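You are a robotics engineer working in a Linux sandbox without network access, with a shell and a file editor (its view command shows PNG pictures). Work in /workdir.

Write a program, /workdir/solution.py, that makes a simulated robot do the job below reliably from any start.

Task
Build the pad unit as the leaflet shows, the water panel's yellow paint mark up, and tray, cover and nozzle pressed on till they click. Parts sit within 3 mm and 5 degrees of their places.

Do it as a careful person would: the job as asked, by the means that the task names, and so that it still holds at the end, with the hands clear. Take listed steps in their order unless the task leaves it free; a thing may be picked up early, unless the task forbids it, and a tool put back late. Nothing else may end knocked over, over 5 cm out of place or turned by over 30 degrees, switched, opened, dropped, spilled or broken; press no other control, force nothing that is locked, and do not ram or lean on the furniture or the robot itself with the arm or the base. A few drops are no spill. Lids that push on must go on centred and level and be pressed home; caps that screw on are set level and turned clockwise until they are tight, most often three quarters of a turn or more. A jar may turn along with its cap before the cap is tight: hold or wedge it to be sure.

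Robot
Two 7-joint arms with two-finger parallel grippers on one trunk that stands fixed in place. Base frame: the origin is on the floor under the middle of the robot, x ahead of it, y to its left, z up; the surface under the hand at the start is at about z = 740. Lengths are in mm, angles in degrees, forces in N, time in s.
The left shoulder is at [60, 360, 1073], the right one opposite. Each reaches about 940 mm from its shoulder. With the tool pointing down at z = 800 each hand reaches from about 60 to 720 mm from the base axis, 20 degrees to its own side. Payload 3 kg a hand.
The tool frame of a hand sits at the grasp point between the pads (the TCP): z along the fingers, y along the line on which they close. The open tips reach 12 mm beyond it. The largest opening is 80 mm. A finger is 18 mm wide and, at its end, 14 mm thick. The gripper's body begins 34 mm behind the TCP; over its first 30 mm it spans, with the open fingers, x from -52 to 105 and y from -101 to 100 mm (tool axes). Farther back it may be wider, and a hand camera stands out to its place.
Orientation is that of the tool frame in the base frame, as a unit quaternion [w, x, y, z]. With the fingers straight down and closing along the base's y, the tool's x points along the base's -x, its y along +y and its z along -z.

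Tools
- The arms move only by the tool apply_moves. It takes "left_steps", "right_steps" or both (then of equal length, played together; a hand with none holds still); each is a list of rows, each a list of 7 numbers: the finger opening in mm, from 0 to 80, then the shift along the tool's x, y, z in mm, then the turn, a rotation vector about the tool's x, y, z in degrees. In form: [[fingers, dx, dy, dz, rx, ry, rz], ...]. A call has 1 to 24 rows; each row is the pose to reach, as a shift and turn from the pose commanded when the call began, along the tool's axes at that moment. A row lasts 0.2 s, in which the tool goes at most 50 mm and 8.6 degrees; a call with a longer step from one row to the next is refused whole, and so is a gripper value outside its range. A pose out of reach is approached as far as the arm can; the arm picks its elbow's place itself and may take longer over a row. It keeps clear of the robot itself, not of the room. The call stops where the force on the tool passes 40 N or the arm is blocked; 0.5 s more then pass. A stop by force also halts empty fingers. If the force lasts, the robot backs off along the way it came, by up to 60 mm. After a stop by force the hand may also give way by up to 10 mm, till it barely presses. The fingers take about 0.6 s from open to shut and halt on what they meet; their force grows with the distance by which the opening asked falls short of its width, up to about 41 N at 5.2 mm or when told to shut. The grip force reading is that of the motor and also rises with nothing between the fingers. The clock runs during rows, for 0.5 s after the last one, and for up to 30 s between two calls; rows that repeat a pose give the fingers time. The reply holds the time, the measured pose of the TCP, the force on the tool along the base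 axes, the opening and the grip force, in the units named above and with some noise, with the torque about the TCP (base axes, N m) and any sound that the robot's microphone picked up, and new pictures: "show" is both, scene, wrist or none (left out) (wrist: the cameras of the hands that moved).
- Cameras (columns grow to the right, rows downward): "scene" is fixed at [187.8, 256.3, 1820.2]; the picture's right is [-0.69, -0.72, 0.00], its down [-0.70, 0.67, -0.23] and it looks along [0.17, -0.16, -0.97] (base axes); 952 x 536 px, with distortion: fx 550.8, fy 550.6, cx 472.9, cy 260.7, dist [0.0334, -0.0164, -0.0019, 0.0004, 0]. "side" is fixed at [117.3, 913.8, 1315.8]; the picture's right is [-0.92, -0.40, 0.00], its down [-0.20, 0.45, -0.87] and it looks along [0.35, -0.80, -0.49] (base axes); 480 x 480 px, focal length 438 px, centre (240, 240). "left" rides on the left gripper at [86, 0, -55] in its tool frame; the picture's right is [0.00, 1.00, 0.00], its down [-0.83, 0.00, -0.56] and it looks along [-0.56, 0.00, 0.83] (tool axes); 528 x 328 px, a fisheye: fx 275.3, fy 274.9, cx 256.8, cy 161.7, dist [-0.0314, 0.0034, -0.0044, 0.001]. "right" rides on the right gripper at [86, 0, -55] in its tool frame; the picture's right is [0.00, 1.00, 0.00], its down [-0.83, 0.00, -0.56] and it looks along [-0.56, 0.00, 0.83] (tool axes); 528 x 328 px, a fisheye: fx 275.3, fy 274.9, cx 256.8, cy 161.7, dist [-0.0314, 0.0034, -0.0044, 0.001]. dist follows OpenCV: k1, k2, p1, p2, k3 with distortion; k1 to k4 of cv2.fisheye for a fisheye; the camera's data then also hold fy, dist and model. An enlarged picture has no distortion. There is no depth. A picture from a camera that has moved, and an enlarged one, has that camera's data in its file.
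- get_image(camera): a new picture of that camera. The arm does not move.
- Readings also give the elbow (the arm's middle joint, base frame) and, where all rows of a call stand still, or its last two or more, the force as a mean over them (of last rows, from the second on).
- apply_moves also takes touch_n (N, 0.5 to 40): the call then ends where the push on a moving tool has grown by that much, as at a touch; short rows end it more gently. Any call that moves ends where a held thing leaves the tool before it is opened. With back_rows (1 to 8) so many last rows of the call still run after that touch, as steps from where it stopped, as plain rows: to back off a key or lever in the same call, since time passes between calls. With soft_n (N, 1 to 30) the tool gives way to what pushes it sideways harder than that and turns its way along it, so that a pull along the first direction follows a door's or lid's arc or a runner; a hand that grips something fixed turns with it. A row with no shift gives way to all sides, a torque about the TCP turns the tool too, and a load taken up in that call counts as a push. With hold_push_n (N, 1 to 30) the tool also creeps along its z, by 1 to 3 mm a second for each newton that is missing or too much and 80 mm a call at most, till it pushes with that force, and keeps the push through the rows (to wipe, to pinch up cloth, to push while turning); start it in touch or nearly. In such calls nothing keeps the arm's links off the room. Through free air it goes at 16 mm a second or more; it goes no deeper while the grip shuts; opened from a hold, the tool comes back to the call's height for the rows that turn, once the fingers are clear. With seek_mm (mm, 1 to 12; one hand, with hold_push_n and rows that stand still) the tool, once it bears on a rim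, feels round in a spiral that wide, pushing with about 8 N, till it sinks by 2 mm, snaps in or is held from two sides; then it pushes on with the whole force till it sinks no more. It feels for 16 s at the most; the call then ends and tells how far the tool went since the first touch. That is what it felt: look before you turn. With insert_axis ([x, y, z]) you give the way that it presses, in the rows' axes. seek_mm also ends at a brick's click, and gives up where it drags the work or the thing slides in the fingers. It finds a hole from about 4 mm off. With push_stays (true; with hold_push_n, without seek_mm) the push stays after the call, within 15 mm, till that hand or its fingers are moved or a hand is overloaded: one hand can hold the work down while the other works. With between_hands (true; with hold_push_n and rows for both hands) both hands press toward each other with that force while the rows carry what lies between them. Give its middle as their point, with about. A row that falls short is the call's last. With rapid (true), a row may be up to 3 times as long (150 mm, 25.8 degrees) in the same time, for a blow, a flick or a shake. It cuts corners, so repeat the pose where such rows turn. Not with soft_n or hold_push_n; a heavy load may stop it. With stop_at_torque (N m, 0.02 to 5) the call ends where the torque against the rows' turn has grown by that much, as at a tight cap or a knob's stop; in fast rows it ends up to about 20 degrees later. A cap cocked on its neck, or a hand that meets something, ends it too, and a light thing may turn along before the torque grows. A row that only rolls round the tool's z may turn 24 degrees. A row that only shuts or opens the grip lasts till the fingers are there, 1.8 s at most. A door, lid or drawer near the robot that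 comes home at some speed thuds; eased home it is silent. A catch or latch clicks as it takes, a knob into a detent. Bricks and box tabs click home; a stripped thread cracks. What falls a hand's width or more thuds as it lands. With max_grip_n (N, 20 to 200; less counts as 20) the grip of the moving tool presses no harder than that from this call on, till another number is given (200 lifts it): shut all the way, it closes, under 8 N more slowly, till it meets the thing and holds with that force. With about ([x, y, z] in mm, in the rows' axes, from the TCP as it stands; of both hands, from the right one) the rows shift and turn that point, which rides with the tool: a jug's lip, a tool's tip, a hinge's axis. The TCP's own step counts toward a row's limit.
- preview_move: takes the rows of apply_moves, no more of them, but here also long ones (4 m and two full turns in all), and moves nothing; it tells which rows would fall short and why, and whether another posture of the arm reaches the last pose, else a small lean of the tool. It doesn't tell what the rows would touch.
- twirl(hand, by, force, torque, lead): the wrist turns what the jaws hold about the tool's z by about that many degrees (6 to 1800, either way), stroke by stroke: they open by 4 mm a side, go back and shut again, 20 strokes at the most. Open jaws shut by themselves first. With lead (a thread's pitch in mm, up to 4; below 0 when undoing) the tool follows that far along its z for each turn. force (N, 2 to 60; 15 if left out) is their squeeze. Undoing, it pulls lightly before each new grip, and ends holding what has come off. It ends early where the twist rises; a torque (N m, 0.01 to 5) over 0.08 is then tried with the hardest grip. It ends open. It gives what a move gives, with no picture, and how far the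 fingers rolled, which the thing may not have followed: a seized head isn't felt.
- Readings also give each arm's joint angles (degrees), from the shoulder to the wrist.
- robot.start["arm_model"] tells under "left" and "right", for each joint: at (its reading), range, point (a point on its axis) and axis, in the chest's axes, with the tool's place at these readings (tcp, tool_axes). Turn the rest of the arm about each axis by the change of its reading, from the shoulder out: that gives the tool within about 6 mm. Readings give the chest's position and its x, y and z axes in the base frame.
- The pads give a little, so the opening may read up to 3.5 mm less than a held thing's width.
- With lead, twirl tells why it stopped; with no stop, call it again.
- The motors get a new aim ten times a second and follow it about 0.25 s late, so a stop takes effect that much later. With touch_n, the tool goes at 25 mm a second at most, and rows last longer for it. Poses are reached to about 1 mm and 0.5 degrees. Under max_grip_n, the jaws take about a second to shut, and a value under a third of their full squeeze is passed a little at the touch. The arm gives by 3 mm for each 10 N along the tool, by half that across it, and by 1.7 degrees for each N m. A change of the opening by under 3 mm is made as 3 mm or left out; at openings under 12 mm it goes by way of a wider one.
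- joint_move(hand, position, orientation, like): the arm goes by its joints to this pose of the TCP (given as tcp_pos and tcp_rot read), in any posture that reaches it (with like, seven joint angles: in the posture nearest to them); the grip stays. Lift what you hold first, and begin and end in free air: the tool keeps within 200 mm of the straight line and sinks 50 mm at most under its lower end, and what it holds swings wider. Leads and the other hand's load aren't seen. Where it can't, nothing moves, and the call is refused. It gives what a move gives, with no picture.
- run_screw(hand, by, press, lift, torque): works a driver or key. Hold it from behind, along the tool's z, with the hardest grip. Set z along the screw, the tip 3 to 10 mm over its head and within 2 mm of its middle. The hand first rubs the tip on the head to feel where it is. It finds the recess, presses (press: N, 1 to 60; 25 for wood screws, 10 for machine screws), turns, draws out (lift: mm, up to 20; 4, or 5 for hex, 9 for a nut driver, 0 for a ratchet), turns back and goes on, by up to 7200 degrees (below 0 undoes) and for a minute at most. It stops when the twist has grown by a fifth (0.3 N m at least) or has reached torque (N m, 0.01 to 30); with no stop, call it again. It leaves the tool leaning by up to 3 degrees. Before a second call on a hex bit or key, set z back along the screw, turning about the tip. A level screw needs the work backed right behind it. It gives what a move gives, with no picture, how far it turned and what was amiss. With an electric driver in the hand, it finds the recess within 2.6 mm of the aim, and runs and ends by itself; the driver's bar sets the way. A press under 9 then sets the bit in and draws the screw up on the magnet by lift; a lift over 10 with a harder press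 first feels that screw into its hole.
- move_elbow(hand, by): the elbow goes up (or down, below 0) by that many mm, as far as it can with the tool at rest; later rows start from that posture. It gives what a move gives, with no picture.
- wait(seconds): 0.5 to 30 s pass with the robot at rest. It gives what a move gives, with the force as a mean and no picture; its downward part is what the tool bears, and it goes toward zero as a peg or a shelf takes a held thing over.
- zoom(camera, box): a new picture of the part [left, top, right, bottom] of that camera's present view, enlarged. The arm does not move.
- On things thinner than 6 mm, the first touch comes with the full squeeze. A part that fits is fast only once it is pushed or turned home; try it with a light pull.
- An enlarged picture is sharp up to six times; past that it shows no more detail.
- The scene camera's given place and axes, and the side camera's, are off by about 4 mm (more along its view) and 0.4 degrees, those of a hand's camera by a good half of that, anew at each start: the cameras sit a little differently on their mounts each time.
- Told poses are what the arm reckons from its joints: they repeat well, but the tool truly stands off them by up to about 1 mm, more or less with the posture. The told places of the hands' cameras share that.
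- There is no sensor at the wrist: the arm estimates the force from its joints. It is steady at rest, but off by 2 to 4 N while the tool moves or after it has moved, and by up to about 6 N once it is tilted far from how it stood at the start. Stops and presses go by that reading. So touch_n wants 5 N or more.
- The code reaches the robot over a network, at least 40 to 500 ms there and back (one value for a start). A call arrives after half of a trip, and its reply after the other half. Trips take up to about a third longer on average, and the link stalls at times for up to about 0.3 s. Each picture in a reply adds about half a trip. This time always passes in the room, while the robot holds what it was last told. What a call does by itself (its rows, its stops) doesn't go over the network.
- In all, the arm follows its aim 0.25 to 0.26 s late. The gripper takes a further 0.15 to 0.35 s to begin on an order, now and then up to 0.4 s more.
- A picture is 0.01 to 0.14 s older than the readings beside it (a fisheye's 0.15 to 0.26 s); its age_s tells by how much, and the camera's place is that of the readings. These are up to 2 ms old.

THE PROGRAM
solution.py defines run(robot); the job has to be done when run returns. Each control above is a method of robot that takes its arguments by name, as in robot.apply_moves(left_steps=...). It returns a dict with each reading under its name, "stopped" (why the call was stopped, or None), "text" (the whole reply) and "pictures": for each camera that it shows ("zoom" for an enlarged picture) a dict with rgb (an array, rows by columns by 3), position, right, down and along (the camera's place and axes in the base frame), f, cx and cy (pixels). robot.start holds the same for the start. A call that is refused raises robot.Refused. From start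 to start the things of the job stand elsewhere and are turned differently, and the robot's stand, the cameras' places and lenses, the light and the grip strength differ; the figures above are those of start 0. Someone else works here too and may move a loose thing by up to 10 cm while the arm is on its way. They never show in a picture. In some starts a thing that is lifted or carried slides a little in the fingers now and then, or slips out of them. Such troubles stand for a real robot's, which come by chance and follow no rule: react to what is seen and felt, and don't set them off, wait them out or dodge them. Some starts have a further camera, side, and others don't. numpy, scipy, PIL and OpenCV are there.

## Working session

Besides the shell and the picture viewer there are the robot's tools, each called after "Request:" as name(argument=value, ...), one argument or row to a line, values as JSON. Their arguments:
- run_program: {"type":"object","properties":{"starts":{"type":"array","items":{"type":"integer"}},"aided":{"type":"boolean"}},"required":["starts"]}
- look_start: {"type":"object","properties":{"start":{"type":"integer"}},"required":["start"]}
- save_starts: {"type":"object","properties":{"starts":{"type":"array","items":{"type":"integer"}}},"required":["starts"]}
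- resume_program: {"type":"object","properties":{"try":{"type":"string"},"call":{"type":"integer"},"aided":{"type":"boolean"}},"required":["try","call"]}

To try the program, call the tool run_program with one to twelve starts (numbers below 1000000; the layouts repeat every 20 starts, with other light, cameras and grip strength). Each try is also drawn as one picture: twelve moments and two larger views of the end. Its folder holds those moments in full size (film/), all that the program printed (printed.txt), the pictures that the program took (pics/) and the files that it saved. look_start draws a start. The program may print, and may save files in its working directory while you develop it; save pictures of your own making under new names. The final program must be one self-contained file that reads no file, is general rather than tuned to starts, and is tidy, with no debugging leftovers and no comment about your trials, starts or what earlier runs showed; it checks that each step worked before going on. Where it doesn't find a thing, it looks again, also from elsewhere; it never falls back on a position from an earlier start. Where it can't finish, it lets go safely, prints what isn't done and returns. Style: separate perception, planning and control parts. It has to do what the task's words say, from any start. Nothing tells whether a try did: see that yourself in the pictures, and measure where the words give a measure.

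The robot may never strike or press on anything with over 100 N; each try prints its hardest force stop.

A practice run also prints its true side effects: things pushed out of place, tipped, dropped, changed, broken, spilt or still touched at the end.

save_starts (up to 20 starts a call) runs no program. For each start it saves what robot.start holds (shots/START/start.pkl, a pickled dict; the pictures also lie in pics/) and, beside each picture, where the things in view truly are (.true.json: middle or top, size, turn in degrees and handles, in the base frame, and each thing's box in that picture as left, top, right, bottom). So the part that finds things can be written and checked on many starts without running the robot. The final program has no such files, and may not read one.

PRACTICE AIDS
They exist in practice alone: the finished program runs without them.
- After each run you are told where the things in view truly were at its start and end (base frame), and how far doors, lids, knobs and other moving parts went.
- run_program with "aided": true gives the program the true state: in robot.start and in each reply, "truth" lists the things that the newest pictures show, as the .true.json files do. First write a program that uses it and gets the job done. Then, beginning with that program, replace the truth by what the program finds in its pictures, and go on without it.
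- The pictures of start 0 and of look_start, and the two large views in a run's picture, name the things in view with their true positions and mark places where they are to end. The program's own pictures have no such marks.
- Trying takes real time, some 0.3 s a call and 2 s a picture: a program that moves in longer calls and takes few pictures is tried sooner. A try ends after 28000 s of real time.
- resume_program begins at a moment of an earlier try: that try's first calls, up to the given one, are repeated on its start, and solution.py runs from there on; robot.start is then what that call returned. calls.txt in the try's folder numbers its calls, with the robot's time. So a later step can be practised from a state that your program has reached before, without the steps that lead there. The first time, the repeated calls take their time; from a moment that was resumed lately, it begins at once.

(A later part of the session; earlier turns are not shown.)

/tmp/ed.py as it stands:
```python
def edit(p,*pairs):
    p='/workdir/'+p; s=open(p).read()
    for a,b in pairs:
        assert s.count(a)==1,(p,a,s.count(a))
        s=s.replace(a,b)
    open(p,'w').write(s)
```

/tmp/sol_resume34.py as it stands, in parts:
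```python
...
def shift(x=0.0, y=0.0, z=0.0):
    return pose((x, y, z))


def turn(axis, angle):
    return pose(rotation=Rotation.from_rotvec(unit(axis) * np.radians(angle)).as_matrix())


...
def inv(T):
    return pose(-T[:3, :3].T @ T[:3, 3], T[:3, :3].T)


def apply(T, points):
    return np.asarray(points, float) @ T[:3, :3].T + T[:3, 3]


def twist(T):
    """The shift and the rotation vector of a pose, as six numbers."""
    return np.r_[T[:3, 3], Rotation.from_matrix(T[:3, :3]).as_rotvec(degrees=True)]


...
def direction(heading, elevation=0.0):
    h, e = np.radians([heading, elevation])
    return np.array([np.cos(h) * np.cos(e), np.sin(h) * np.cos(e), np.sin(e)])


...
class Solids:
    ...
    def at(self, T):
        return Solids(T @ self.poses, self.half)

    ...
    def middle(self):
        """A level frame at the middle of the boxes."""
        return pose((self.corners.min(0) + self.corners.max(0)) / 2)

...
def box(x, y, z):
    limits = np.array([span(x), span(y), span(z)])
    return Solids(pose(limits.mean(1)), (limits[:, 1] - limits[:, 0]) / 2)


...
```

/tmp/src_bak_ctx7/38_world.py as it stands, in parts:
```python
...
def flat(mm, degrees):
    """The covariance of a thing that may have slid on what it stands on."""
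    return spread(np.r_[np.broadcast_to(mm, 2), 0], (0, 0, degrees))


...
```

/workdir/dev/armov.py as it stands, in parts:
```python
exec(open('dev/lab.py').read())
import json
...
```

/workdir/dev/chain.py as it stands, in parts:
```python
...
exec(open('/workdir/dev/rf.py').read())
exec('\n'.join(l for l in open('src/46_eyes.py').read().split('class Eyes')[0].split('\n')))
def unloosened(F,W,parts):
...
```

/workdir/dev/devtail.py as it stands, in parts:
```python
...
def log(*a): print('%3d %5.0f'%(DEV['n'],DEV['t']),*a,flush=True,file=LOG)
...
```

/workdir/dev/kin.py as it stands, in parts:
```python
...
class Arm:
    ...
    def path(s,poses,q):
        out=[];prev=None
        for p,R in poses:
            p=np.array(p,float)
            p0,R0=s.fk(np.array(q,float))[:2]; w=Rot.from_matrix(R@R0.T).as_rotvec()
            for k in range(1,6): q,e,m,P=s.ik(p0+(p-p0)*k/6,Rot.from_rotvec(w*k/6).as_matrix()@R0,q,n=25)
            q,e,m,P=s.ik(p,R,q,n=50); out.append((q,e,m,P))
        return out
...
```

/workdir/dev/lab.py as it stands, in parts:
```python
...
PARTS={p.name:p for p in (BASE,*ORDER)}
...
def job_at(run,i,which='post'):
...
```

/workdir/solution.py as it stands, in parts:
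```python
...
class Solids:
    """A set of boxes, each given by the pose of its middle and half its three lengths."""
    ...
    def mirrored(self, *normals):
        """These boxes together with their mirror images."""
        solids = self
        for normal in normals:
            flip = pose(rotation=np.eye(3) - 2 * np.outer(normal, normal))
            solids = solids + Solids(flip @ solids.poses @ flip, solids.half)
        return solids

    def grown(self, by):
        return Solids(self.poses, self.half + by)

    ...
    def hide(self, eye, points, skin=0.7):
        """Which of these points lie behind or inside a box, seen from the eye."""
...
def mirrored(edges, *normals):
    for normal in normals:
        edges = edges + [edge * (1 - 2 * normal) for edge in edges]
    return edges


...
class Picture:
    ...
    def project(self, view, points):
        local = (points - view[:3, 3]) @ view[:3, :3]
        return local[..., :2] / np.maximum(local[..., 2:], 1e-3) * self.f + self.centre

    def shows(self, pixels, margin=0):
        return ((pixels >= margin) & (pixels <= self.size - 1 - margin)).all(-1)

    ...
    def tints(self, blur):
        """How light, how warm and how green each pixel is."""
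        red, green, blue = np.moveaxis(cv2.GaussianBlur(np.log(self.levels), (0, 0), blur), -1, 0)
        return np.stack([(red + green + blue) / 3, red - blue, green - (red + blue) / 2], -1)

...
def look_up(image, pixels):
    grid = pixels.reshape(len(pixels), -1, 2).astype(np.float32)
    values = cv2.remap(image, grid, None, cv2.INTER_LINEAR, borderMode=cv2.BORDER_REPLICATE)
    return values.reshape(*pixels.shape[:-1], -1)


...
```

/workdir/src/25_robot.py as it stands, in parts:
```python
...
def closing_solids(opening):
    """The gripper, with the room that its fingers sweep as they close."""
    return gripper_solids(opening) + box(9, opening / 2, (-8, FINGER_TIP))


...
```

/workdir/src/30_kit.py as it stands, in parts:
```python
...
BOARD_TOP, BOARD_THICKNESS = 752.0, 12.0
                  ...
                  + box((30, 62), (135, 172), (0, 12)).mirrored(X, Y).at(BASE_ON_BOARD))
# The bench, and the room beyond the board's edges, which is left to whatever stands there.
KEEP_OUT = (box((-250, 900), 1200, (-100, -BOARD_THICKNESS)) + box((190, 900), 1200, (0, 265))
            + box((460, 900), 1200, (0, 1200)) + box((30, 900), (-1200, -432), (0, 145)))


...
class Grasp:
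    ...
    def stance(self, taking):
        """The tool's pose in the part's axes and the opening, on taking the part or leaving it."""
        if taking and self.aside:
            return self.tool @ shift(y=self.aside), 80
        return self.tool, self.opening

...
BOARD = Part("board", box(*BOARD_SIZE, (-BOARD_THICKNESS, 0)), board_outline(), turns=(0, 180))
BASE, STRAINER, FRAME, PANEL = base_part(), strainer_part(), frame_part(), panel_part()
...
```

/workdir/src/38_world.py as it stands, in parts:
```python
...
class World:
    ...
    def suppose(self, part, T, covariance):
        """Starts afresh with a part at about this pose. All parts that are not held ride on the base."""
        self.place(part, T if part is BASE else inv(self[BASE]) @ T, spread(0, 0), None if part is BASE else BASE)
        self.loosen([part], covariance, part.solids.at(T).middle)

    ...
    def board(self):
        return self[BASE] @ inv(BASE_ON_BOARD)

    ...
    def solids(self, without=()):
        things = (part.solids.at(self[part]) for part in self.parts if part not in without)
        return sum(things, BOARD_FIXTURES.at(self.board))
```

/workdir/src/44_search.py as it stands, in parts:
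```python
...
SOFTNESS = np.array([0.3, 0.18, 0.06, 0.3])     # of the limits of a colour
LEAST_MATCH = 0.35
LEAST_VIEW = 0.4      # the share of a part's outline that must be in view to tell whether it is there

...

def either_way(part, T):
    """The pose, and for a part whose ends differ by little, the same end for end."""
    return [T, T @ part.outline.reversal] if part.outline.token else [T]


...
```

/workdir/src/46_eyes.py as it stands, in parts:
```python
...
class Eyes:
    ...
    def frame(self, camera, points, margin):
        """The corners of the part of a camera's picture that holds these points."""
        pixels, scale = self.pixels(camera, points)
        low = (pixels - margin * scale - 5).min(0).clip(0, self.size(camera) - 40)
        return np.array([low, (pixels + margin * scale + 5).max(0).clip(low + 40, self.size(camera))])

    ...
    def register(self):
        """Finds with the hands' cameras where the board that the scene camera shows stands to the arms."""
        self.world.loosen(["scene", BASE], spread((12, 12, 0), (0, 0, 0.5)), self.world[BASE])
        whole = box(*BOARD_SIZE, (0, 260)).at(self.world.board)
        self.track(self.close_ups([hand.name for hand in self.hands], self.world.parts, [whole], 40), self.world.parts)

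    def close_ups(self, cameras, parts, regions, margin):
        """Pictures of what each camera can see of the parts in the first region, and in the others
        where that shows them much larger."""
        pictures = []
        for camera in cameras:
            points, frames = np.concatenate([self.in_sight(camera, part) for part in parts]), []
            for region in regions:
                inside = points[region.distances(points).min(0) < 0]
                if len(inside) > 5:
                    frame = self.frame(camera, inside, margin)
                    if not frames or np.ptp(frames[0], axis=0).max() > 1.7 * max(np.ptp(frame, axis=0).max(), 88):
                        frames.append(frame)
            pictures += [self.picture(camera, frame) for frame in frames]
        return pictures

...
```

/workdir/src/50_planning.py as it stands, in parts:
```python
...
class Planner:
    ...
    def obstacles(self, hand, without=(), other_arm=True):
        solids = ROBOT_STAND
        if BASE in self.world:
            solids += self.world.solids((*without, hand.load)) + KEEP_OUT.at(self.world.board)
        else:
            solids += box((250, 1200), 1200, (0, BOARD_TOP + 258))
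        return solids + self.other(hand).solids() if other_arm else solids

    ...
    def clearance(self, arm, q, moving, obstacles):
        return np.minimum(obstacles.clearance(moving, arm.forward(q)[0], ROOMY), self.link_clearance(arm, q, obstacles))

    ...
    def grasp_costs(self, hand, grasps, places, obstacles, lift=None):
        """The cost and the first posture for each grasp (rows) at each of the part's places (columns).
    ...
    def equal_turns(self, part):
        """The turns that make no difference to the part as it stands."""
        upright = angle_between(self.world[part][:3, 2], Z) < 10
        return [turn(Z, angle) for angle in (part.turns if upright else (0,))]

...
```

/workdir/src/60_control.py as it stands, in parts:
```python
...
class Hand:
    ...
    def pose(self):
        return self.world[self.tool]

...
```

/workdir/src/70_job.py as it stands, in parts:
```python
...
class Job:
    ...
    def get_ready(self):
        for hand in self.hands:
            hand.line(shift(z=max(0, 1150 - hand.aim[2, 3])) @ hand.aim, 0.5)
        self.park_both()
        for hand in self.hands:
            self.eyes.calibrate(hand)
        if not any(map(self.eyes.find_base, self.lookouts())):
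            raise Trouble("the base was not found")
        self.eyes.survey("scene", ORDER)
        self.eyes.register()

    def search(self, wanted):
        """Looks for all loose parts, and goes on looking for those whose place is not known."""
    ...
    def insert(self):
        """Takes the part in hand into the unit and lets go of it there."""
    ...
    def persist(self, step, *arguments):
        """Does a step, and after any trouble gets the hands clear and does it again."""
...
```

View /workdir/runs/033_start44/film.png

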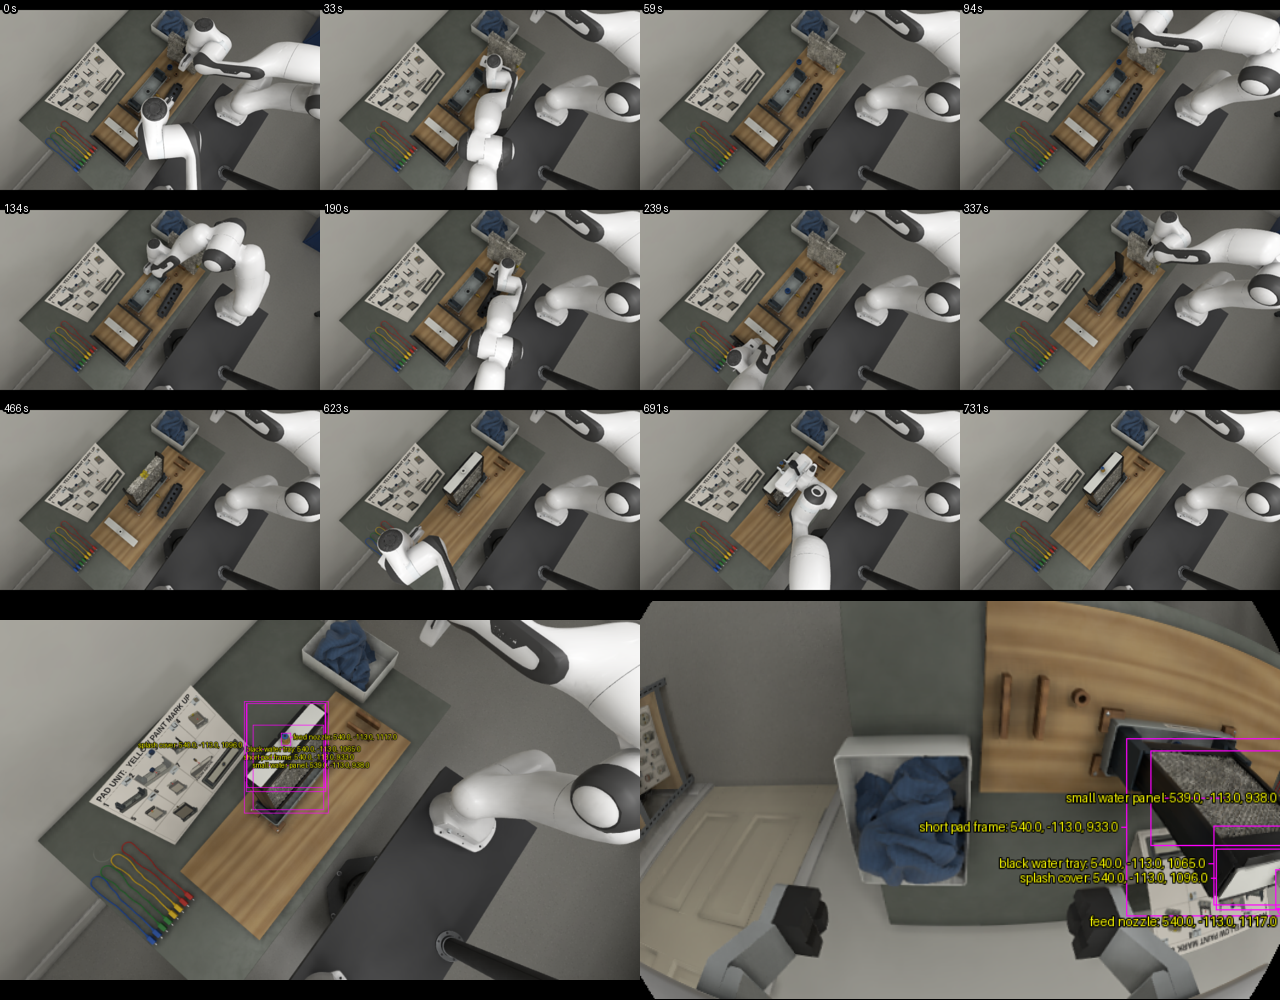

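```bash
cd /workdir && export OMP_NUM_THREADS=1 && cat > /tmp/t7.py <<'E'
exec(open('dev/lab.py').read())
for i in (22,56,92):
    job=job_at('033_start44',i); W=job.world; part=STRAINER; P=job.planner
    B=inv(W.board)
    print(i,'strainer on board',twist(B@W[part]),'panel',twist(B@W[PANEL]),'board',W.board[:3,3])
    turns=P.equal_turns(part)
    for hand in job.hands:
        obs=P.obstacles(hand,[part],other_arm=False)
        for name,grasps in (('main',part.grasps),('spare',part.spare_grasps)):
            stances=[g.stance(True) for g in grasps]
            ends=(np.array([W[part]@t for t in turns])@np.array([t for t,_ in stances])[:,None]).reshape(-1,4,4)
            op=np.repeat([o for _,o in stances],len(turns))
            room=np.full(len(ends),30.)
            for o in np.unique(op):
                s=op==o
                for back in (0,16,40,80): room[s]=np.minimum(room[s],obs.clearance(closing_solids(o),ends[s]@shift(z=-back),30))
            cost,q=P.grasp_costs(hand,grasps,[W[part]@t for t in turns],obs)
            print(hand.name,name,'max room %.1f'%room.max(),'n>2',(room>2).sum(),'feasible',np.isfinite(cost).sum(),'min cost %.1f'%cost.min())
            if hand.name=='left':
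              for k in np.argsort(-room)[:3]:
                print('    ',np.round(room[k],1),op[k],np.round(twist(inv(pose(W[part][:3,3]))@ends[k])),np.round(ends[k][:3,:3].T.ravel(),2))
E
python /tmp/t7.py; sed -n 175,266p src/50_planning.py
```

```text
22 strainer on board [ 134.2 -264.3   -0.2    0.1   -0.1   -1.2] panel [   0.1 -358.4  126.2  -69.5  -68.9   69. ] board [479.3 -71.  752.2]
left main max room -0.1 n>2 0 feasible 0 min cost inf
     -0.1 46 [   0.   -0.   24.   14. -179.   -0.] [-1.  -0.1  0.  -0.1  1.   0.  -0.   0.  -1. ]
     -0.1 54 [   0.   -0.   24.   14. -179.   -0.] [-1.  -0.1  0.  -0.1  1.   0.  -0.   0.  -1. ]
     -3.1 46 [   4.    1.   24.   14. -179.   -0.] [-1.  -0.1  0.  -0.1  1.   0.  -0.   0.  -1. ]
left spare max room 2.2 n>2 1 feasible 0 min cost inf
     2.2 80 [  -1.   47.   23.   -2. -180.   -0.] [-1.  0.  0.  0.  1.  0. -0.  0. -1.]
     1.5 80 [   1.   47.   23.   -2. -180.   -0.] [-1.  0.  0.  0.  1.  0. -0.  0. -1.]
     1.4 11 [  -0.   16.   23.   14. -179.   -0.] [-1.  -0.1  0.  -0.1  1.   0.  -0.   0.  -1. ]
right main max room -0.1 n>2 0 feasible 0 min cost inf
right spare max room 2.2 n>2 1 feasible 1 min cost 10.1
56 strainer on board [ 134.6 -262.9   -0.1    0.    -0.1    2.2] panel [  -0.2 -358.2  126.1  -69.5  -69.    69.1] board [479.1 -71.1 752.2]
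left main max room -3.7 n>2 0 feasible 0 min cost inf
     -3.7 46 [   4.    0.   24.    4. -180.   -0.] [-1. -0.  0. -0.  1.  0. -0.  0. -1.]
     -3.8 46 [   4.    1.   24.   19. -179.   -0.] [-1.  -0.2  0.  -0.2  1.   0.  -0.   0.  -1. ]
     -4.7 46 [   0.   -0.   24.   19. -179.   -0.] [-1.  -0.2  0.  -0.2  1.   0.  -0.   0.  -1. ]
left spare max room 1.7 n>2 0 feasible 0 min cost inf
     1.7 80 [   0.   47.   23.    4. -180.   -0.] [-1. -0.  0. -0.  1.  0. -0.  0. -1.]
     0.3 80 [  -2.   47.   23.    4. -180.   -0.] [-1. -0.  0. -0.  1.  0. -0.  0. -1.]
     -1.0 80 [  -4.   47.   23.    4. -180.   -0.] [-1. -0.  0. -0.  1.  0. -0.  0. -1.]
right main max room -3.7 n>2 0 feasible 0 min cost inf
right spare max room 1.7 n>2 0 feasible 0 min cost inf
92 strainer on board [ 135.  -263.    -0.1    0.    -0.1   -1.8] panel [  -0.2 -358.1  126.   -69.6  -69.    69.1] board [478.9 -71.1 752.2]
left main max room 0.2 n>2 0 feasible 0 min cost inf
     0.2 54 [   0.   -0.   24.   13. -180.   -0.] [-1.  -0.1  0.  -0.1  1.   0.  -0.   0.  -1. ]
     0.2 46 [   0.   -0.   24.   13. -180.   -0.] [-1.  -0.1  0.  -0.1  1.   0.  -0.   0.  -1. ]
     -3.6 46 [  -4.   -1.   24.   13. -180.   -0.] [-1.  -0.1  0.  -0.1  1.   0.  -0.   0.  -1. ]
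left spare max room 2.1 n>2 2 feasible 0 min cost inf
     2.1 80 [  -1.   47.   23.   -3. -180.   -0.] [-1.  0.  0.  0.  1.  0. -0.  0. -1.]
     2.1 80 [  3.  47.  23.   3. 175.  -0.] [-1.   0.  -0.1  0.   1.   0.   0.1 -0.  -1. ]
     0.8 80 [  1.  47.  23.   3. 175.  -0.] [-1.   0.  -0.1  0.   1.   0.   0.1 -0.  -1. ]
right main max room 0.2 n>2 0 feasible 0 min cost inf
right spare max room 2.1 n>2 2 feasible 2 min cost 10.5
        if len(self.equal_turns(part)) > 8:
            return places
        cost = np.full(len(places), np.inf)
        for hand in self.hands if places else ():
            obstacles = self.obstacles(hand, [part], other_arm=False)
            mounting = self.grasp_costs(hand, part.grasps, targets, obstacles, lift)[0].min(1, keepdims=True)
            mounting += [[grasp.cost] for grasp in part.grasps]
            cost = np.minimum(cost, (self.grasp_costs(hand, part.grasps, places, obstacles)[0] + mounting).min(0))
        return [place for place, own in zip(places, cost) if own < cost.min() + 2]

    def viewpoints(self, hand, target, distances, elevations, judge, keep_clear=Solids()):
        """Postures from which the hand's camera looks at the target, the best first.

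        `judge` gives the cost of a view by the camera's pose."""
        ways = [direction(heading, elevation) for heading in range(0, 360, 20) for elevation in elevations]
        mounts = [turn(Z, roll) @ turn(X, -8) @ inv(CAMERA_MOUNT) for roll in (0, 90, 180, 270)]
        tools = np.array([pose(target + way * distance) @ axes(-way, Z) @ mount
                          for way in ways for distance in distances for mount in mounts])
        obstacles, moving = self.obstacles(hand) + keep_clear, hand.tool_solids()
        cost, q = np.full(len(tools), np.inf), np.zeros((len(tools), 7))
        free = np.flatnonzero(obstacles.clearance(moving, tools, ROOMY) > TRAVEL_GAP + 5)
        if len(free):
            q[free], margin = self.postures(hand.arm, tools[free])
            good = (margin > 8) & (self.link_clearance(hand.arm, q[free], obstacles) > TRAVEL_GAP + 5)
            cost[free] = np.where(good, 25 / margin.clip(1, 35) + hand.arm.strain(q[free]), np.inf)
        easier = 4 * np.arange(len(cost) // 4) + cost.reshape(-1, 4).argmin(1)
        easier = easier[np.isfinite(cost[easier])]
        cost = cost[easier] + [judge(tool @ CAMERA_MOUNT) for tool in tools[easier]]
        log('views', hand.name, len(easier), [(np.round((tools[easier[i]] @ CAMERA_MOUNT)[:3, 3] - target).astype(int).tolist(), round(float(judge(tools[easier[i]] @ CAMERA_MOUNT)), 1), round(float(cost[i]), 1)) for i in cost.argsort()[:3]])  #D
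        return q[easier[cost.argsort()]]

    def way_out(self, hand):
        """Where a short straight move takes the hand to be clear of things; None if it is clear."""
        obstacles, moving, here = self.obstacles(hand), hand.tool_solids(), hand.pose
        if self.clearance(hand.arm, hand.joints[None], moving, obstacles)[0] > TRAVEL_GAP:
            return None
        back = -here[:3, 2]
        ways = unit([back, Z, back + Z, back - X, Z - X, Z + X, back + hand.side * Y])
        tools = np.array([shift(*way * length) @ here for way in ways for length in np.linspace(5, BACK_OFF, 8)])
        q, margin = hand.arm.solve(tools, hand.joints)
        gaps = np.reshape([obstacles.clearance(moving, tools, ROOMY),
                           self.link_clearance(hand.arm, q, obstacles).clip(max=ROOMY)], (2, len(ways), -1))
        merit = (gaps.mean(2) + 10 * gaps.min(2).clip(max=LEAST_GAP)).sum(0) + 100 * (margin[7::8] > 0)
        merit[0] += 8
        return tools[8 * merit.argmax() + 7]

    def route(self, hand, goal, shunned=()):
        """Postures from the present one to the goal, with free straight lines between them that pass
        none of the shunned postures."""
        arm, obstacles, moving = hand.arm, self.obstacles(hand), hand.tool_solids()
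        nodes = np.array([hand.joints, goal])
        ends = arm.forward(nodes)[0][:, :3, 3]
        at_ends = self.clearance(arm, nodes, moving, obstacles)

        def free(a, b):
            q = np.linspace(a, b, int(np.abs(a - b).max() / 2) + 3)
            if any(np.abs(q - posture).max(1).min() < 8 for posture in shunned):
                return False
            away = np.linalg.norm(arm.forward(q)[0][:, None, :3, 3] - ends, axis=2)
            needed = np.minimum(TRAVEL_GAP, (at_ends - 1 - 0.2 * np.abs(at_ends) + 0.1 * away).min(1))
            return (self.clearance(arm, q, moving, obstacles) >= needed).all()

        if free(*nodes):
            return nodes
        offsets = [shift(x, y * hand.side, z) for x, y in (*itertools.product((0, -90, -180), (0, 140)), (60, 0), (0, -70))
                   for z in (0, 60, 140, 240, 340)]
        seeds = np.linspace(*nodes, 5)
        detours = np.array([offset @ T for T in arm.forward(seeds)[0] for offset in offsets])
        q, margin = arm.solve(detours, np.repeat(seeds, len(offsets), 0), 20)
        nodes = np.r_[nodes, q[(margin > 5) & (self.clearance(arm, q, moving, obstacles) > TRAVEL_GAP)]]
        tips = arm.forward(nodes)[0][:, :3, 3]
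        length = np.linalg.norm(tips[:, None] - tips, axis=2) + 2 * np.abs(nodes[:, None] - nodes).max(2) + 40
        queue, done = [(0.0, 0.0, [0])], set()
        for _ in range(2000):
            while queue and queue[0][2][-1] in done:
                heapq.heappop(queue)
            if not queue:
                break
            _, cost, path = heapq.heappop(queue)
            last = path[-1]
            if len(path) > 1 and not free(nodes[path[-2]], nodes[last]):
                continue
            if last == 1:
                return nodes[path]
            done.add(last)
            for n in set(range(len(nodes))) - done:
                so_far = cost + length[last, n]
                heapq.heappush(queue, (so_far + 1.5 * length[n, 1] * (n != 1), so_far, path + [n]))
        log('route', at_ends, len(nodes), len(done), np.round(nodes[:2]))  #D
        raise Refusal(f"no free way for the {hand.name} hand")
```

```bash
cd /workdir && export OMP_NUM_THREADS=1 && python - <<'E'
import glob,re
for f in sorted(glob.glob('runs/02[2-9]*/log.txt')+glob.glob('runs/03*/log.txt')):
    last=''
    for l in open(f):
        m=re.match(r'\s*(\d+)\s+(\d+) (plan|aside) (\w+)',l)
        if m: last=m[4]
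        m=re.match(r'\s*(\d+)\s+(\d+) moved by ([\d.]+)',l)
        if m and float(m[3])>10: print(f.split('/')[1],m[2],'s',last,m[3])
        if 'no longer' in l or 'no room' in l: print(f.split('/')[1],l.strip())
E
python - <<'E'
import json,glob,numpy as np
for s in range(20):
    T={}
    for f in glob.glob(f'/workdir/shots/{s}/pics/*.true.json'):
        d=json.load(open(f)); d=d if isinstance(d,list) else d.get('things',d)
        for t in d: T[t['name']]=t
    b=np.array(T['pad kit board']['centre'])
    print(s,b[:2],'; '.join('%s %s %s %s'%(k[:12],(np.array(t['centre'])-b+[0,0,9]).astype(int).tolist(),t.get('size'),t.get('yaw',t.get('turn'))) for k,t in T.items() if k.split()[-1] not in('strainer','frame','panel','tray','cover','nozzle','base','board')))
E
```

```text
022_start20 36 s strainer 85.8
022_start23 527 s nozzle 102.3
024_start34 25     9 TROUBLE there is no room to grasp the strainer
024_start34 31     9 TROUBLE there is no room to grasp the strainer
024_start34 37     9 TROUBLE there is no room to grasp the strainer
024_start34 43     9 TROUBLE there is no room to grasp the strainer
024_start34 49     9 TROUBLE there is no room to grasp the strainer
024_start34 55     9 TROUBLE there is no room to grasp the strainer
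024_start34 61     9 TROUBLE there is no room to grasp the strainer
024_start34 67     9 TROUBLE there is no room to grasp the strainer
024_start35 385 s cover 102.3
024_start36 634 s nozzle 20.5
024_start36 648 s nozzle 20.6
024_start36 405   665 TROUBLE the nozzle is no longer where it was
024_start36 425   702 TROUBLE the nozzle is no longer where it was
024_start36 445   738 TROUBLE the nozzle is no longer where it was
024_start36 465   774 TROUBLE the nozzle is no longer where it was
024_start36 485   812 TROUBLE the nozzle is no longer where it was
024_start36 505   849 TROUBLE the nozzle is no longer where it was
024_start36 885 s nozzle 20.9
024_start36 532   901 TROUBLE the nozzle is no longer where it was
024_start36 550   936 TROUBLE the nozzle is no longer where it was
025_start41 444 s cover 332.4
025_start43 32 s strainer 96.7
028_start56 441 s cover 80.8
028_start57 496 s nozzle 26.3
028_start57 383   496 TROUBLE there is no room to grasp the nozzle
028_start57 387   504 TROUBLE there is no room to grasp the nozzle
028_start57 388   504 TROUBLE there is no room to grasp the nozzle
028_start57 389   504 TROUBLE there is no room to grasp the nozzle
028_start57 390   504 TROUBLE there is no room to grasp the nozzle
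028_start57 391   504 TROUBLE there is no room to grasp the nozzle
028_start57 392   504 TROUBLE there is no room to grasp the nozzle
028_start57 393   504 TROUBLE there is no room to grasp the nozzle
028_start58 398   466 TROUBLE the nozzle is no longer where it was
030_start51 33 s strainer 69.5
030_start57 536 s nozzle 98.9
030_start61 243 s panel 15.0
030_start62 529 s nozzle 95.0
030_start65 80    90 TROUBLE the frame is no longer where it was
030_start66 534 s nozzle 110.4
030_start69 40    39 TROUBLE the strainer is no longer where it was
031_start71 619 s panel 273.0
031_start71 629 s tray 266.5
031_start73 510 s nozzle 97.6
031_start74 400   463 TROUBLE there is no room to grasp the nozzle
031_start75 284   474 TROUBLE the tray is no longer where it was
031_start76 37 s strainer 71.5
031_start77 478   699 TROUBLE the nozzle is no longer where it was
032_start81 553 s cover 95.9
032_start88 496 s cover 99.1
032_start89 642 s nozzle 94.1
033_start30 372   436 TROUBLE the cover is no longer where it was
033_start30 601 s nozzle 52.0
033_start44 39 s strainer 87.7
033_start44 38    43 TROUBLE there is no room to grasp the strainer
033_start44 55    53 TROUBLE there is no room to grasp the strainer
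033_start44 67    53 TROUBLE there is no room to grasp the strainer
033_start44 84    74 TROUBLE there is no room to grasp the strainer
033_start44 104    90 TROUBLE there is no room to grasp the strainer
033_start44 124   106 TROUBLE there is no room to grasp the strainer
033_start76 443 s cover 81.3
0 [430. 130.] blue work t- [228, -538, 36] None None; white laundr [205, -546, 25] [290.0, 212.0, 75.0] -180.0; pad leaflet [364, 117, 121] [420.0, 193.0, 265.0] -97.0; red plug [94, 458, -5] [14.0, 14.0, 48.0] -90.0
1 [530.  80.] blue work t- [228, -538, 36] None None; white laundr [205, -546, 25] [290.0, 212.0, 75.0] -180.0
2 [580. -70.] pad leaflet [336, 102, 121] [420.0, 193.0, 265.0] -81.0
3 [530.  80.] pad leaflet [331, 180, 121] [420.0, 193.0, 265.0] -80.0; blue work t- [228, -538, 36] None None
4 [480. -70.] blue work t- [228, -538, 36] None None; white laundr [205, -546, 25] [290.0, 212.0, 75.0] -180.0
5 [480.  30.] pad leaflet [352, 117, 121] [420.0, 193.0, 265.0] -99.0; red plug [94, 458, -5] [14.0, 14.0, 48.0] -90.0
6 [430.  80.] blue work t- [228, -538, 36] None None; pad leaflet [295, 134, 121] [420.0, 193.0, 265.0] -93.0; white laundr [205, -546, 25] [290.0, 212.0, 75.0] -180.0
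7 [530. -20.] 
8 [530. -20.] pad leaflet [311, 199, 121] [420.0, 193.0, 265.0] -97.0
9 [430. -70.] pad leaflet [370, 91, 121] [420.0, 193.0, 265.0] -101.0; blue work t- [228, -538, 36] None None; white laundr [205, -546, 25] [290.0, 212.0, 75.0] -180.0
10 [580.  30.] 
11 [430.  30.] pad leaflet [351, 195, 121] [420.0, 193.0, 265.0] -93.0; blue work t- [228, -538, 36] None None; white laundr [205, -546, 25] [290.0, 212.0, 75.0] -180.0
12 [430. -20.] blue work t- [228, -538, 36] None None; white laundr [205, -546, 25] [290.0, 212.0, 75.0] -180.0; pad leaflet [373, 155, 121] [420.0, 193.0, 265.0] -96.0
13 [430.  30.] blue work t- [228, -538, 36] None None; white laundr [205, -546, 25] [290.0, 212.0, 75.0] -180.0; pad leaflet [358, 170, 121] [420.0, 193.0, 265.0] -79.0
14 [530.  30.] pad leaflet [379, 133, 121] [420.0, 193.0, 265.0] -95.0
15 [530. -20.] blue work t- [228, -538, 36] None None; white laundr [205, -546, 25] [290.0, 212.0, 75.0] -180.0; pad leaflet [370, 179, 121] [420.0, 193.0, 265.0] -84.0Traceback (most recent call last):
  File "<stdin>", line 7, in <module>
KeyError: 'pad kit board'
```

```bash
cd /workdir && export OMP_NUM_THREADS=1 && cp /tmp/src_bak_ctx10/30_kit.py src/30_kit.py && cat > /tmp/mc.py <<'E'
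exec(open('dev/lab.py').read())
import re
name=sys.argv[1]; N=int(sys.argv[2]); part=PARTS[name]; rng=np.random.default_rng(1)
seen=set(); runs=[]
for run in sorted(glob.glob('runs/03[0-2]_*')):
    s=int(run.split('start')[1])%20
    if s not in seen and os.path.exists(run+'/dev.pkl'): seen.add(s); runs.append(run)
FULL=KEEP_OUT
OPEN=(box((-250, 900), 1200, (-100, -BOARD_THICKNESS)) + box((190, 900), (-150,1200), (0, 265))
            + box((460, 900), 1200, (0, 1200)) + box((30, 900), (-1200, -432), (0, 145)))
def best(job):
    W=job.world; P=job.planner; turns=P.equal_turns(part); out=[]
    for grasps in (part.grasps,part.spare_grasps):
        for hand in job.hands:
            obs=P.obstacles(hand,[part],other_arm=False)
            c=P.grasp_costs(hand,grasps,[W[part]@t for t in turns],obs)[0].min()
            if np.isfinite(c): return c
    return np.inf
tot=bad=bad2=0
for run in runs:
    last=None
    for l in open(run+'/log.txt'):
        m=re.search(r' #(\d+) ',l)
        if m: last=int(m[1])
        if ' plan '+name in l: break
    else: continue
    job=job_at(run[5:],last); W=job.world; T0=W[part]; n=0
    for _ in range(200):
        a=rng.uniform(0,360); d=rng.uniform(60,100)
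        T=pose(T0[:3,3]+direction(a)*d)@turn(Z,rng.uniform(-25,25))@pose(rotation=T0[:3,:3]) if 0 else pose(T0[:3,3]+direction(a)*d,(turn(Z,rng.uniform(-25,25))@T0)[:3,:3])
        b=apply(inv(W.board),part.solids.at(T).middle[:3,3])
        if abs(b[0])>170-15 or abs(b[1])>420-15: continue
        if W.solids([part]).clearance(part.solids,(shift(z=1)@T)[None],30)[0]<0.5: continue
        gap=(W.solids([part,BOARD])).clearance(part.solids,(T)[None],60)[0]
        W.suppose(part,T,flat(1,1)); KEEP_OUT=FULL; tot+=1
        if not np.isfinite(best(job)):
            bad+=1; KEEP_OUT=OPEN; c=best(job); bad2+=not np.isfinite(c)
            print(run[5:],np.round(b[:2]),'gap %.0f'%gap,'open: %.1f'%c,flush=True)
        n+=1
        if n==N: break
print(name,'total',tot,'no room',bad,'with far side open',bad2)
E
sed -n 95,163p src/38_world.py; (timeout 560 python /tmp/mc.py strainer 8 > /tmp/mc_s.txt 2>&1 &  timeout 560 python /tmp/mc.py nozzle 10 > /tmp/mc_n.txt 2>&1; wait); cat /tmp/mc_s.txt /tmp/mc_n.txt
```

```text
        self.local[key], self.carrier[key] = inv(self[carrier]) @ T, carrier

    def correct(self, change):
        for key, own in self.slot.items():
            if key in self:
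                self.local[key] = self.local[key] @ from_twist(change[own])

    def slopes(self, key, points, ways):
        """How far points of a thing move along the given ways with each of the errors."""
        slopes = np.zeros((len(points), len(self.covariance)))
        while key in self.slot:
            T = self[key]
            levers = np.radians(np.cross(points - T[:3, 3], ways))
            slopes[:, self.slot[key]] = np.c_[ways @ T[:3, :3], levers @ T[:3, :3]]
            key = self.carrier[key]
        return slopes

    def offset_slopes(self, key, other, points):
        """The slopes of where these points of one thing are relative to another, along x, y and z."""
        points, ways = np.repeat(points, 3, 0), np.tile(np.eye(3), (len(points), 1))
        return self.slopes(key, points, ways) - self.slopes(other, points, ways)

    def doubt(self, key, other, points):
        """The largest standard deviations along x, y and z of these points, relative to another thing."""
        slopes = self.offset_slopes(key, other, points)
        return np.sqrt((slopes @ self.covariance * slopes).sum(1)).reshape(-1, 3).max(0)

    @property
    def parts(self):
        return [part for part in (BASE, *ORDER) if part in self]

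    @property
    def board(self):
        return self[BASE] @ inv(BASE_ON_BOARD)

    def off_board(self, points):
        """How far points lie beyond the board's edges, seen from above."""
        return np.linalg.norm((np.abs(apply(inv(self.board), points)[..., :2]) - BOARD_SIZE).clip(0), axis=-1)

    def seat(self, part):
        """Where the part belongs, as the part that bears it stands now."""
        return self[SUPPORT[part]] @ inv(SUPPORT[part].seat) @ part.seat

    def nearest_seat(self, part):
        return nearest_turn(part, self.seat(part), self[part])

    def places(self, part):
        """Where a part belongs by what bears it, and where by the base. It is best left halfway between."""
        seat = self.nearest_seat(part)
        return seat, nearest_turn(part, self[BASE] @ part.seat, seat)

    def miss(self, part):
        """How far to the side a part's middle is from the farther of its two places."""
        middle = part.solids.middle[:3, 3]
        return max(np.linalg.norm((apply(self[part], middle) - apply(T, middle))[:2]) for T in self.places(part))

    def feet_offsets(self, part):
        """How far a part's feet are from where they belong, in the seat's axes."""
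        return apply(inv(self.nearest_seat(part)) @ self[part], part.feet) - part.feet

    def over_seat(self, part):
        """Tells whether a part is in the unit or above it, roughly in line with its seat."""
        return part in self and np.abs(self.feet_offsets(part)[:, :2]).max() < 45

    def solids(self, without=()):
        things = (part.solids.at(self[part]) for part in self.parts if part not in without)
        return sum(things, BOARD_FIXTURES.at(self.board))


030_start61 [ -46. -302.] gap 4 open: inf
030_start61 [ -58. -298.] gap 8 open: inf
030_start64 [ 114. -271.] gap 35 open: 2.6
030_start64 [ 134. -320.] gap 3 open: 3.0
030_start64 [ 114. -269.] gap 32 open: 2.6
030_start64 [ 110. -243.] gap 6 open: 3.1
030_start64 [ 136. -317.] gap 7 open: 9.0
030_start65 [ -78. -315.] gap 2 open: inf
030_start68 [ 111. -266.] gap 29 open: 2.9
030_start68 [ 107. -298.] gap 22 open: 2.1
030_start68 [ 126. -319.] gap 2 open: 3.1
030_start69 [ 115. -256.] gap 20 open: 2.5
030_start69 [ 118. -257.] gap 20 open: 2.4
strainer total 160 no room 13 with far side open 3
030_start57 [  97. -379.] gap 22 open: 5.0
030_start57 [  54. -225.] gap 3 open: inf
030_start57 [  80. -392.] gap 4 open: inf
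030_start67 [  97. -350.] gap 32 open: 3.8
031_start73 [ 109. -362.] gap 41 open: 5.0
031_start74 [-62.  21.] gap 60 open: inf
031_start74 [ 51. 127.] gap 1 open: inf
031_start74 [ -3. -25.] gap 3 open: inf
031_start74 [ -4. -33.] gap 3 open: inf
031_start74 [ -9. 135.] gap 3 open: inf
031_start74 [-32. -28.] gap 31 open: inf
031_start74 [ 18. 145.] gap 7 open: inf
031_start74 [-65.  87.] gap 52 open: inf
031_start74 [-94.  79.] gap 60 open: inf
031_start74 [-49. 136.] gap 36 open: inf
031_start75 [  93. -394.] gap 18 open: inf
031_start75 [ 100. -364.] gap 35 open: 3.0
031_start75 [  87. -382.] gap 21 open: inf
nozzle total 200 no room 18 with far side open 14
```

```bash
cd /workdir && sed -n 1,85p src/42_fit.py; sed -n 1,30p src/38_world.py; ls shots | wc -l; grep -n "KEEP_OUT" src/*.py; sed -n 85,168p src/10_geometry.py
```

```text
# ==================================================================================================
# Perception: fitting outlines to pictures
# ==================================================================================================

PEAKS = 5             # how many edges are kept along each search line
REACH = 32            # steps to each side along a search line
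LEAST_SUPPORT = 0.42  # the share of a part's edges that must be found to follow it,
FAIR_SUPPORT = 0.55   # to know it anew,
GOOD_SUPPORT = 0.62   # to try no other match nearby,
SURE_SUPPORT = 0.7    # and to look for it nowhere else


class Picture:
    """An enlarged, hence undistorted, picture, and the robot's body as it stood in it."""

    def __init__(self, data, camera, screens):
        self.rgb, self.camera, self.screens = data["rgb"], camera, screens
        self.f, self.centre = data["f"], np.array([data["cx"], data["cy"]])
        self.size = np.array(self.rgb.shape[1::-1])
        self.levels = self.rgb.astype(np.float32) + 16

    def project(self, view, points):
        local = (points - view[:3, 3]) @ view[:3, :3]
        return local[..., :2] / np.maximum(local[..., 2:], 1e-3) * self.f + self.centre

    def shows(self, pixels, margin=0):
        return ((pixels >= margin) & (pixels <= self.size - 1 - margin)).all(-1)

    def light(self, blur):
        """The picture in proportion to the light, so that blurring leaves its edges in place."""
        return cv2.GaussianBlur(self.levels ** 2, (0, 0), blur)

    def tints(self, blur):
        """How light, how warm and how green each pixel is."""
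        red, green, blue = np.moveaxis(cv2.GaussianBlur(np.log(self.levels), (0, 0), blur), -1, 0)
        return np.stack([(red + green + blue) / 3, red - blue, green - (red + blue) / 2], -1)

    def roughness(self, scale):
        """How much fine pattern there is about each pixel, at `scale` pixels to the millimetre."""
        grey = cv2.GaussianBlur(np.log(self.levels).mean(2), (0, 0), max(0.7, 0.25 * scale))
        slope = np.hypot(*np.gradient(grey)) * max(1.0, 0.35 * scale)
        return cv2.GaussianBlur(np.clip(slope / 0.045 - 0.25, 0, 1), (0, 0), max(1.2, 1.1 * scale))[..., None]


def model_error(outline):
    """How closely the true edges keep to an outline."""
    return 1.2 if outline.ragged else 0.25


def trust(outline):
    """How much an edge counts. Where a ragged one seems to lie depends on the view and the background."""
    return 0.4 if outline.ragged else 1.0


def look_up(image, pixels):
    grid = pixels.reshape(len(pixels), -1, 2).astype(np.float32)
    values = cv2.remap(image, grid, None, cv2.INTER_LINEAR, borderMode=cv2.BORDER_REPLICATE)
    return values.reshape(*pixels.shape[:-1], -1)


def visible_pieces(world, part, eye, screens):
    """The pieces of a part's outline that can be seen from the eye, the edge that each is on, and
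    the side (1 or -1) on which the part lies where a piece is on its silhouette."""
    outline, T = part.outline, world[part]
    pieces, edge = outline.pieces(apply(inv(T), eye))
    pieces, body = apply(T, pieces), outline.body.at(T)
    middle = pieces[:, PIECE_POINTS // 2]
    aside = unit(np.cross(middle - eye, pieces[:, -1] - pieces[:, 0]))
    covered = [body.hide(eye, 2 * (middle + way * aside) - eye, 0).astype(int) for way in (1.2, -1.2)]
    side = covered[0] - covered[1]
    others = sum((other.outline.body.at(world[other]) for other in world.parts if other is not part), body + screens)
    if BASE in world:
        others += BOARD_FIXTURES.at(world.board)
    seen = np.flatnonzero(side != 0 if outline.ragged else side == side)
    hidden = others.hide(eye, pieces[seen][:, [0, PIECE_POINTS // 2, -1]].reshape(-1, 3)).reshape(-1, 3)
    seen = seen[~hidden.any(1)]
    return pieces[seen], edge[seen], side[seen]


@dataclass
class Readings:
    """For each piece of outline: what edges lie across it, and how it would move with each error."""

    slopes: np.ndarray       # pixels across the piece for each error of the world
    peaks: np.ndarray        # where the edges lie, in pixels from the piece
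# ==================================================================================================
# Perception: what is believed
# ==================================================================================================

def looseness(part):
    """The covariance of a part about its seat."""
    return flat(0.6 * np.array(part.play), 0.2 * part.play[0]) + spread(0.15, 0.06)


def adjoint(T):
    """Takes a small motion in the axes of T to the axes in which T is given."""
    R, lever = T[:3, :3], np.cross(np.eye(3), T[:3, 3])
    return np.block([[R, np.radians(1) * lever @ R], [np.zeros((3, 3)), R]])


class World:
    """The poses of parts, hands and cameras, with the covariance of all their errors together.

    A thing may ride on a carrier: a part or a camera on a hand, a hand on its told pose. What one
    picture shows of two things thus tells how they stand to each other, whatever the camera's error."""

    def __init__(self):
        self.local, self.carrier, self.slot = {}, {}, {}
        self.covariance = np.zeros((0, 0))
        self.mounted = []

    def __contains__(self, key):
        return key in self.local

    def __getitem__(self, key):
20
src/30_kit.py:13:KEEP_OUT = (box((-250, 900), 1200, (-100, -BOARD_THICKNESS)) + box((190, 900), 1200, (0, 265))
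src/50_planning.py:64:            solids += self.world.solids((*without, hand.load)) + KEEP_OUT.at(self.world.board)
class Solids:
    """A set of boxes, each given by the pose of its middle and half its three lengths."""

    def __init__(self, poses=(), half=()):
        self.poses = np.reshape(poses, (-1, 4, 4))
        self.half = np.reshape(half, (-1, 3))

    def __add__(self, other):
        return Solids(np.r_[self.poses, other.poses], np.r_[self.half, other.half])

    def at(self, T):
        return Solids(T @ self.poses, self.half)

    def mirrored(self, *normals):
        """These boxes together with their mirror images."""
        solids = self
        for normal in normals:
            flip = pose(rotation=np.eye(3) - 2 * np.outer(normal, normal))
            solids = solids + Solids(flip @ solids.poses @ flip, solids.half)
        return solids

    def grown(self, by):
        return Solids(self.poses, self.half + by)

    @property
    def corners(self):
        signs = np.array(list(itertools.product((-1, 1), repeat=3)))
        return np.concatenate([apply(T, signs * half) for T, half in zip(self.poses, self.half)])

    @property
    def middle(self):
        """A level frame at the middle of the boxes."""
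        return pose((self.corners.min(0) + self.corners.max(0)) / 2)

    def _local(self, points):
        """The points' coordinates in each box's axes, by axis, box and point."""
        ways = self.poses[:, :3, :3].transpose(2, 0, 1)
        return ways @ points.T - (ways * self.poses[:, :3, 3]).sum(2, keepdims=True)

    def distances(self, points):
        """How far each point (columns) lies outside each box (rows)."""
        out = np.abs(self._local(points)) - self.half.T[..., None]
        return np.sqrt((np.maximum(out, 0) ** 2).sum(0)) + np.minimum(out.max(0), 0)

    def clearance(self, moving, poses, enough):
        """The gap to the moving boxes at each of their poses, by separating axes, up to `enough`."""
        if len(poses) > 200:
            return np.concatenate([self.clearance(moving, poses[i:i + 200], enough) for i in range(0, len(poses), 200)])
        placed = (np.asarray(poses)[:, None] @ moving.poses).reshape(-1, 4, 4)
        half = np.tile(moving.half, (len(poses), 1))
        a, b = np.nonzero(self.distances(placed[:, :3, 3]) - np.linalg.norm(half, axis=1) < enough)
        own, other = self.poses[a, :3, :3].swapaxes(1, 2), placed[b, :3, :3].swapaxes(1, 2)
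        offset = placed[b, :3, 3] - self.poses[a, :3, 3]
        crossed = np.cross(own[:, :, None], other[:, None]).reshape(-1, 9, 3) + 1e-7 * own[:, :1]
        ways = unit(np.concatenate([own, other, crossed, offset[:, None]], 1))
        gaps = (np.abs(ways @ offset[..., None])
                - np.abs(ways @ own.swapaxes(1, 2)) @ self.half[a, :, None]
                - np.abs(ways @ other.swapaxes(1, 2)) @ half[b, :, None]).max((1, 2))
        least = np.full(len(poses), float(enough))
        np.minimum.at(least, b // len(moving.half), gaps)
        return least

    def hide(self, eye, points, skin=0.7):
        """Which of these points lie behind or inside a box, seen from the eye."""
        start = self._local(eye[None])
        way = self._local(points) - start
        way[np.abs(way) < 1e-9] = 1e-9
        half = np.maximum(self.half - skin, 0.1).T[..., None]
        a, b = (-half - start) / way, (half - start) / way
        enter, leave = np.minimum(a, b).max(0), np.maximum(a, b).min(0)
        return ((enter < leave) & (enter > 0) & (enter < 1)).any(0)


def box(x, y, z):
    limits = np.array([span(x), span(y), span(z)])
    return Solids(pose(limits.mean(1)), (limits[:, 1] - limits[:, 0]) / 2)


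def cylinder(radius, z):
    """An upright cylinder, as four boxes that make up an octagon."""
    bar = box(0.96 * radius, 0.4 * radius, z)
    return sum((bar.at(turn(Z, angle)) for angle in (45, 90, 135)), bar)
```

```bash
cd /workdir && export OMP_NUM_THREADS=1 && python - <<'E'
import sys; sys.path.insert(0,'dev')
from ed import edit
edit('src/30_kit.py',('''# The bench, and the room beyond the board's edges, which is left to whatever stands there.
KEEP_OUT = (box((-250, 900), 1200, (-100, -BOARD_THICKNESS)) + box((190, 900), 1200, (0, 265))
            + box((460, 900), 1200, (0, 1200)) + box((30, 900), (-1200, -432), (0, 145)))
''','''# The bench, the wall and the room beside the board, which is left to whatever stands there.
KEEP_OUT = (box((-250, 900), 1200, (-100, -BOARD_THICKNESS)) + box((460, 900), 1200, (0, 1200))
            + box((190, 460), (432, 1200), (0, 265)).mirrored(Y) + box((30, 190), (-1200, -432), (0, 145)))
# The room behind the board, which is used only where the bench is seen to be bare.
PLOTS = [box((190, 460), (y, y + 144), (0, 265)) for y in range(-432, 432, 144)]
'''))
edit('src/38_world.py',('''        self.mounted = []

''','''        self.mounted = []
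        self.taken_plots = PLOTS

'''))
edit('src/50_planning.py',('''KEEP_OUT.at(self.world.board)''','''sum(self.world.taken_plots, KEEP_OUT).at(self.world.board)'''))
edit('src/44_search.py',('''def either_way(part, T):''','''def is_bare(world, picture, plot):
    """Tells whether a picture shows nothing but even bench on a plot."""
    view, corners = world[picture.camera], plot.corners
    points = np.stack(np.meshgrid(*np.linspace(corners.min(0), corners.max(0), 50).T[:2], -BOARD_THICKNESS), 3)
    points = apply(world.board, points.reshape(-1, 3))
    pixels = picture.project(view, points)
    seen = picture.shows(pixels) & ~(picture.screens + world.solids().grown(8)).hide(view[:3, 3], points)
    log('plot', corners[0, 1], '%.2f' % seen.mean(), np.round(100 * np.ptp(np.percentile(look_up(picture.tints(1.5), pixels[seen]), (0.5, 99.5), axis=0), axis=0)) if seen.any() else '')  #D
    return seen.mean() > 0.85 and (np.ptp(look_up(picture.tints(1.5), pixels[seen]), axis=0) < EVEN).all()


def either_way(part, T):'''),
('''LEAST_MATCH = 0.35
''','''EVEN = np.array([0.5, 0.2, 0.1])                # how much the tints of the bare bench vary
LEAST_MATCH = 0.35
'''))
edit('src/46_eyes.py',('''    def close_ups(self''','''    def look_behind_board(self):
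        """Finds where nothing stands on the bench behind the board."""
        picture = self.picture("scene", self.frame("scene", sum(PLOTS, Solids()).at(self.world.board).corners, 0))
        self.world.taken_plots = [plot for plot in PLOTS if not is_bare(self.world, picture, plot)]

    def close_ups(self'''))
edit('src/70_job.py',('''        self.eyes.register()
''','''        self.eyes.register()
        self.eyes.look_behind_board()
'''))
E
sed -n 30,60p src/38_world.py; ./build.sh dev && cat >> solution.py <<'E'
def _short(self):
    self.persist(self.get_ready)
Job.run=_short
E
```

```text
    def __getitem__(self, key):
        carrier = self.carrier.get(key)
        return self.local[key] if carrier is None else self[carrier] @ self.local[key]

    def copy(self):
        other = World()
        other.take_over(self)
        return other

    def take_over(self, other):
        for name, value in vars(other).items():
            setattr(self, name, value.copy())

    def place(self, key, T, covariance, carrier=None):
        """Starts afresh with a thing; T is its pose on its carrier."""
        if key not in self.slot:
            self.slot[key] = slice(len(self.covariance), len(self.covariance) + 6)
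            self.covariance = np.pad(self.covariance, (0, 6))
        own = self.slot[key]
        self.covariance[own], self.covariance[:, own] = 0, 0
        self.covariance[own, own] = covariance
        self.local[key], self.carrier[key] = T, carrier

    def forget(self, key):
        self.local.pop(key, None)
        self.carrier.pop(key, None)

    def loosen(self, keys, covariance, frame):
        """Allows for these things having moved together, by a covariance about the given frame."""
        moves = np.zeros((len(self.covariance), 6))
2483 solution.py
```

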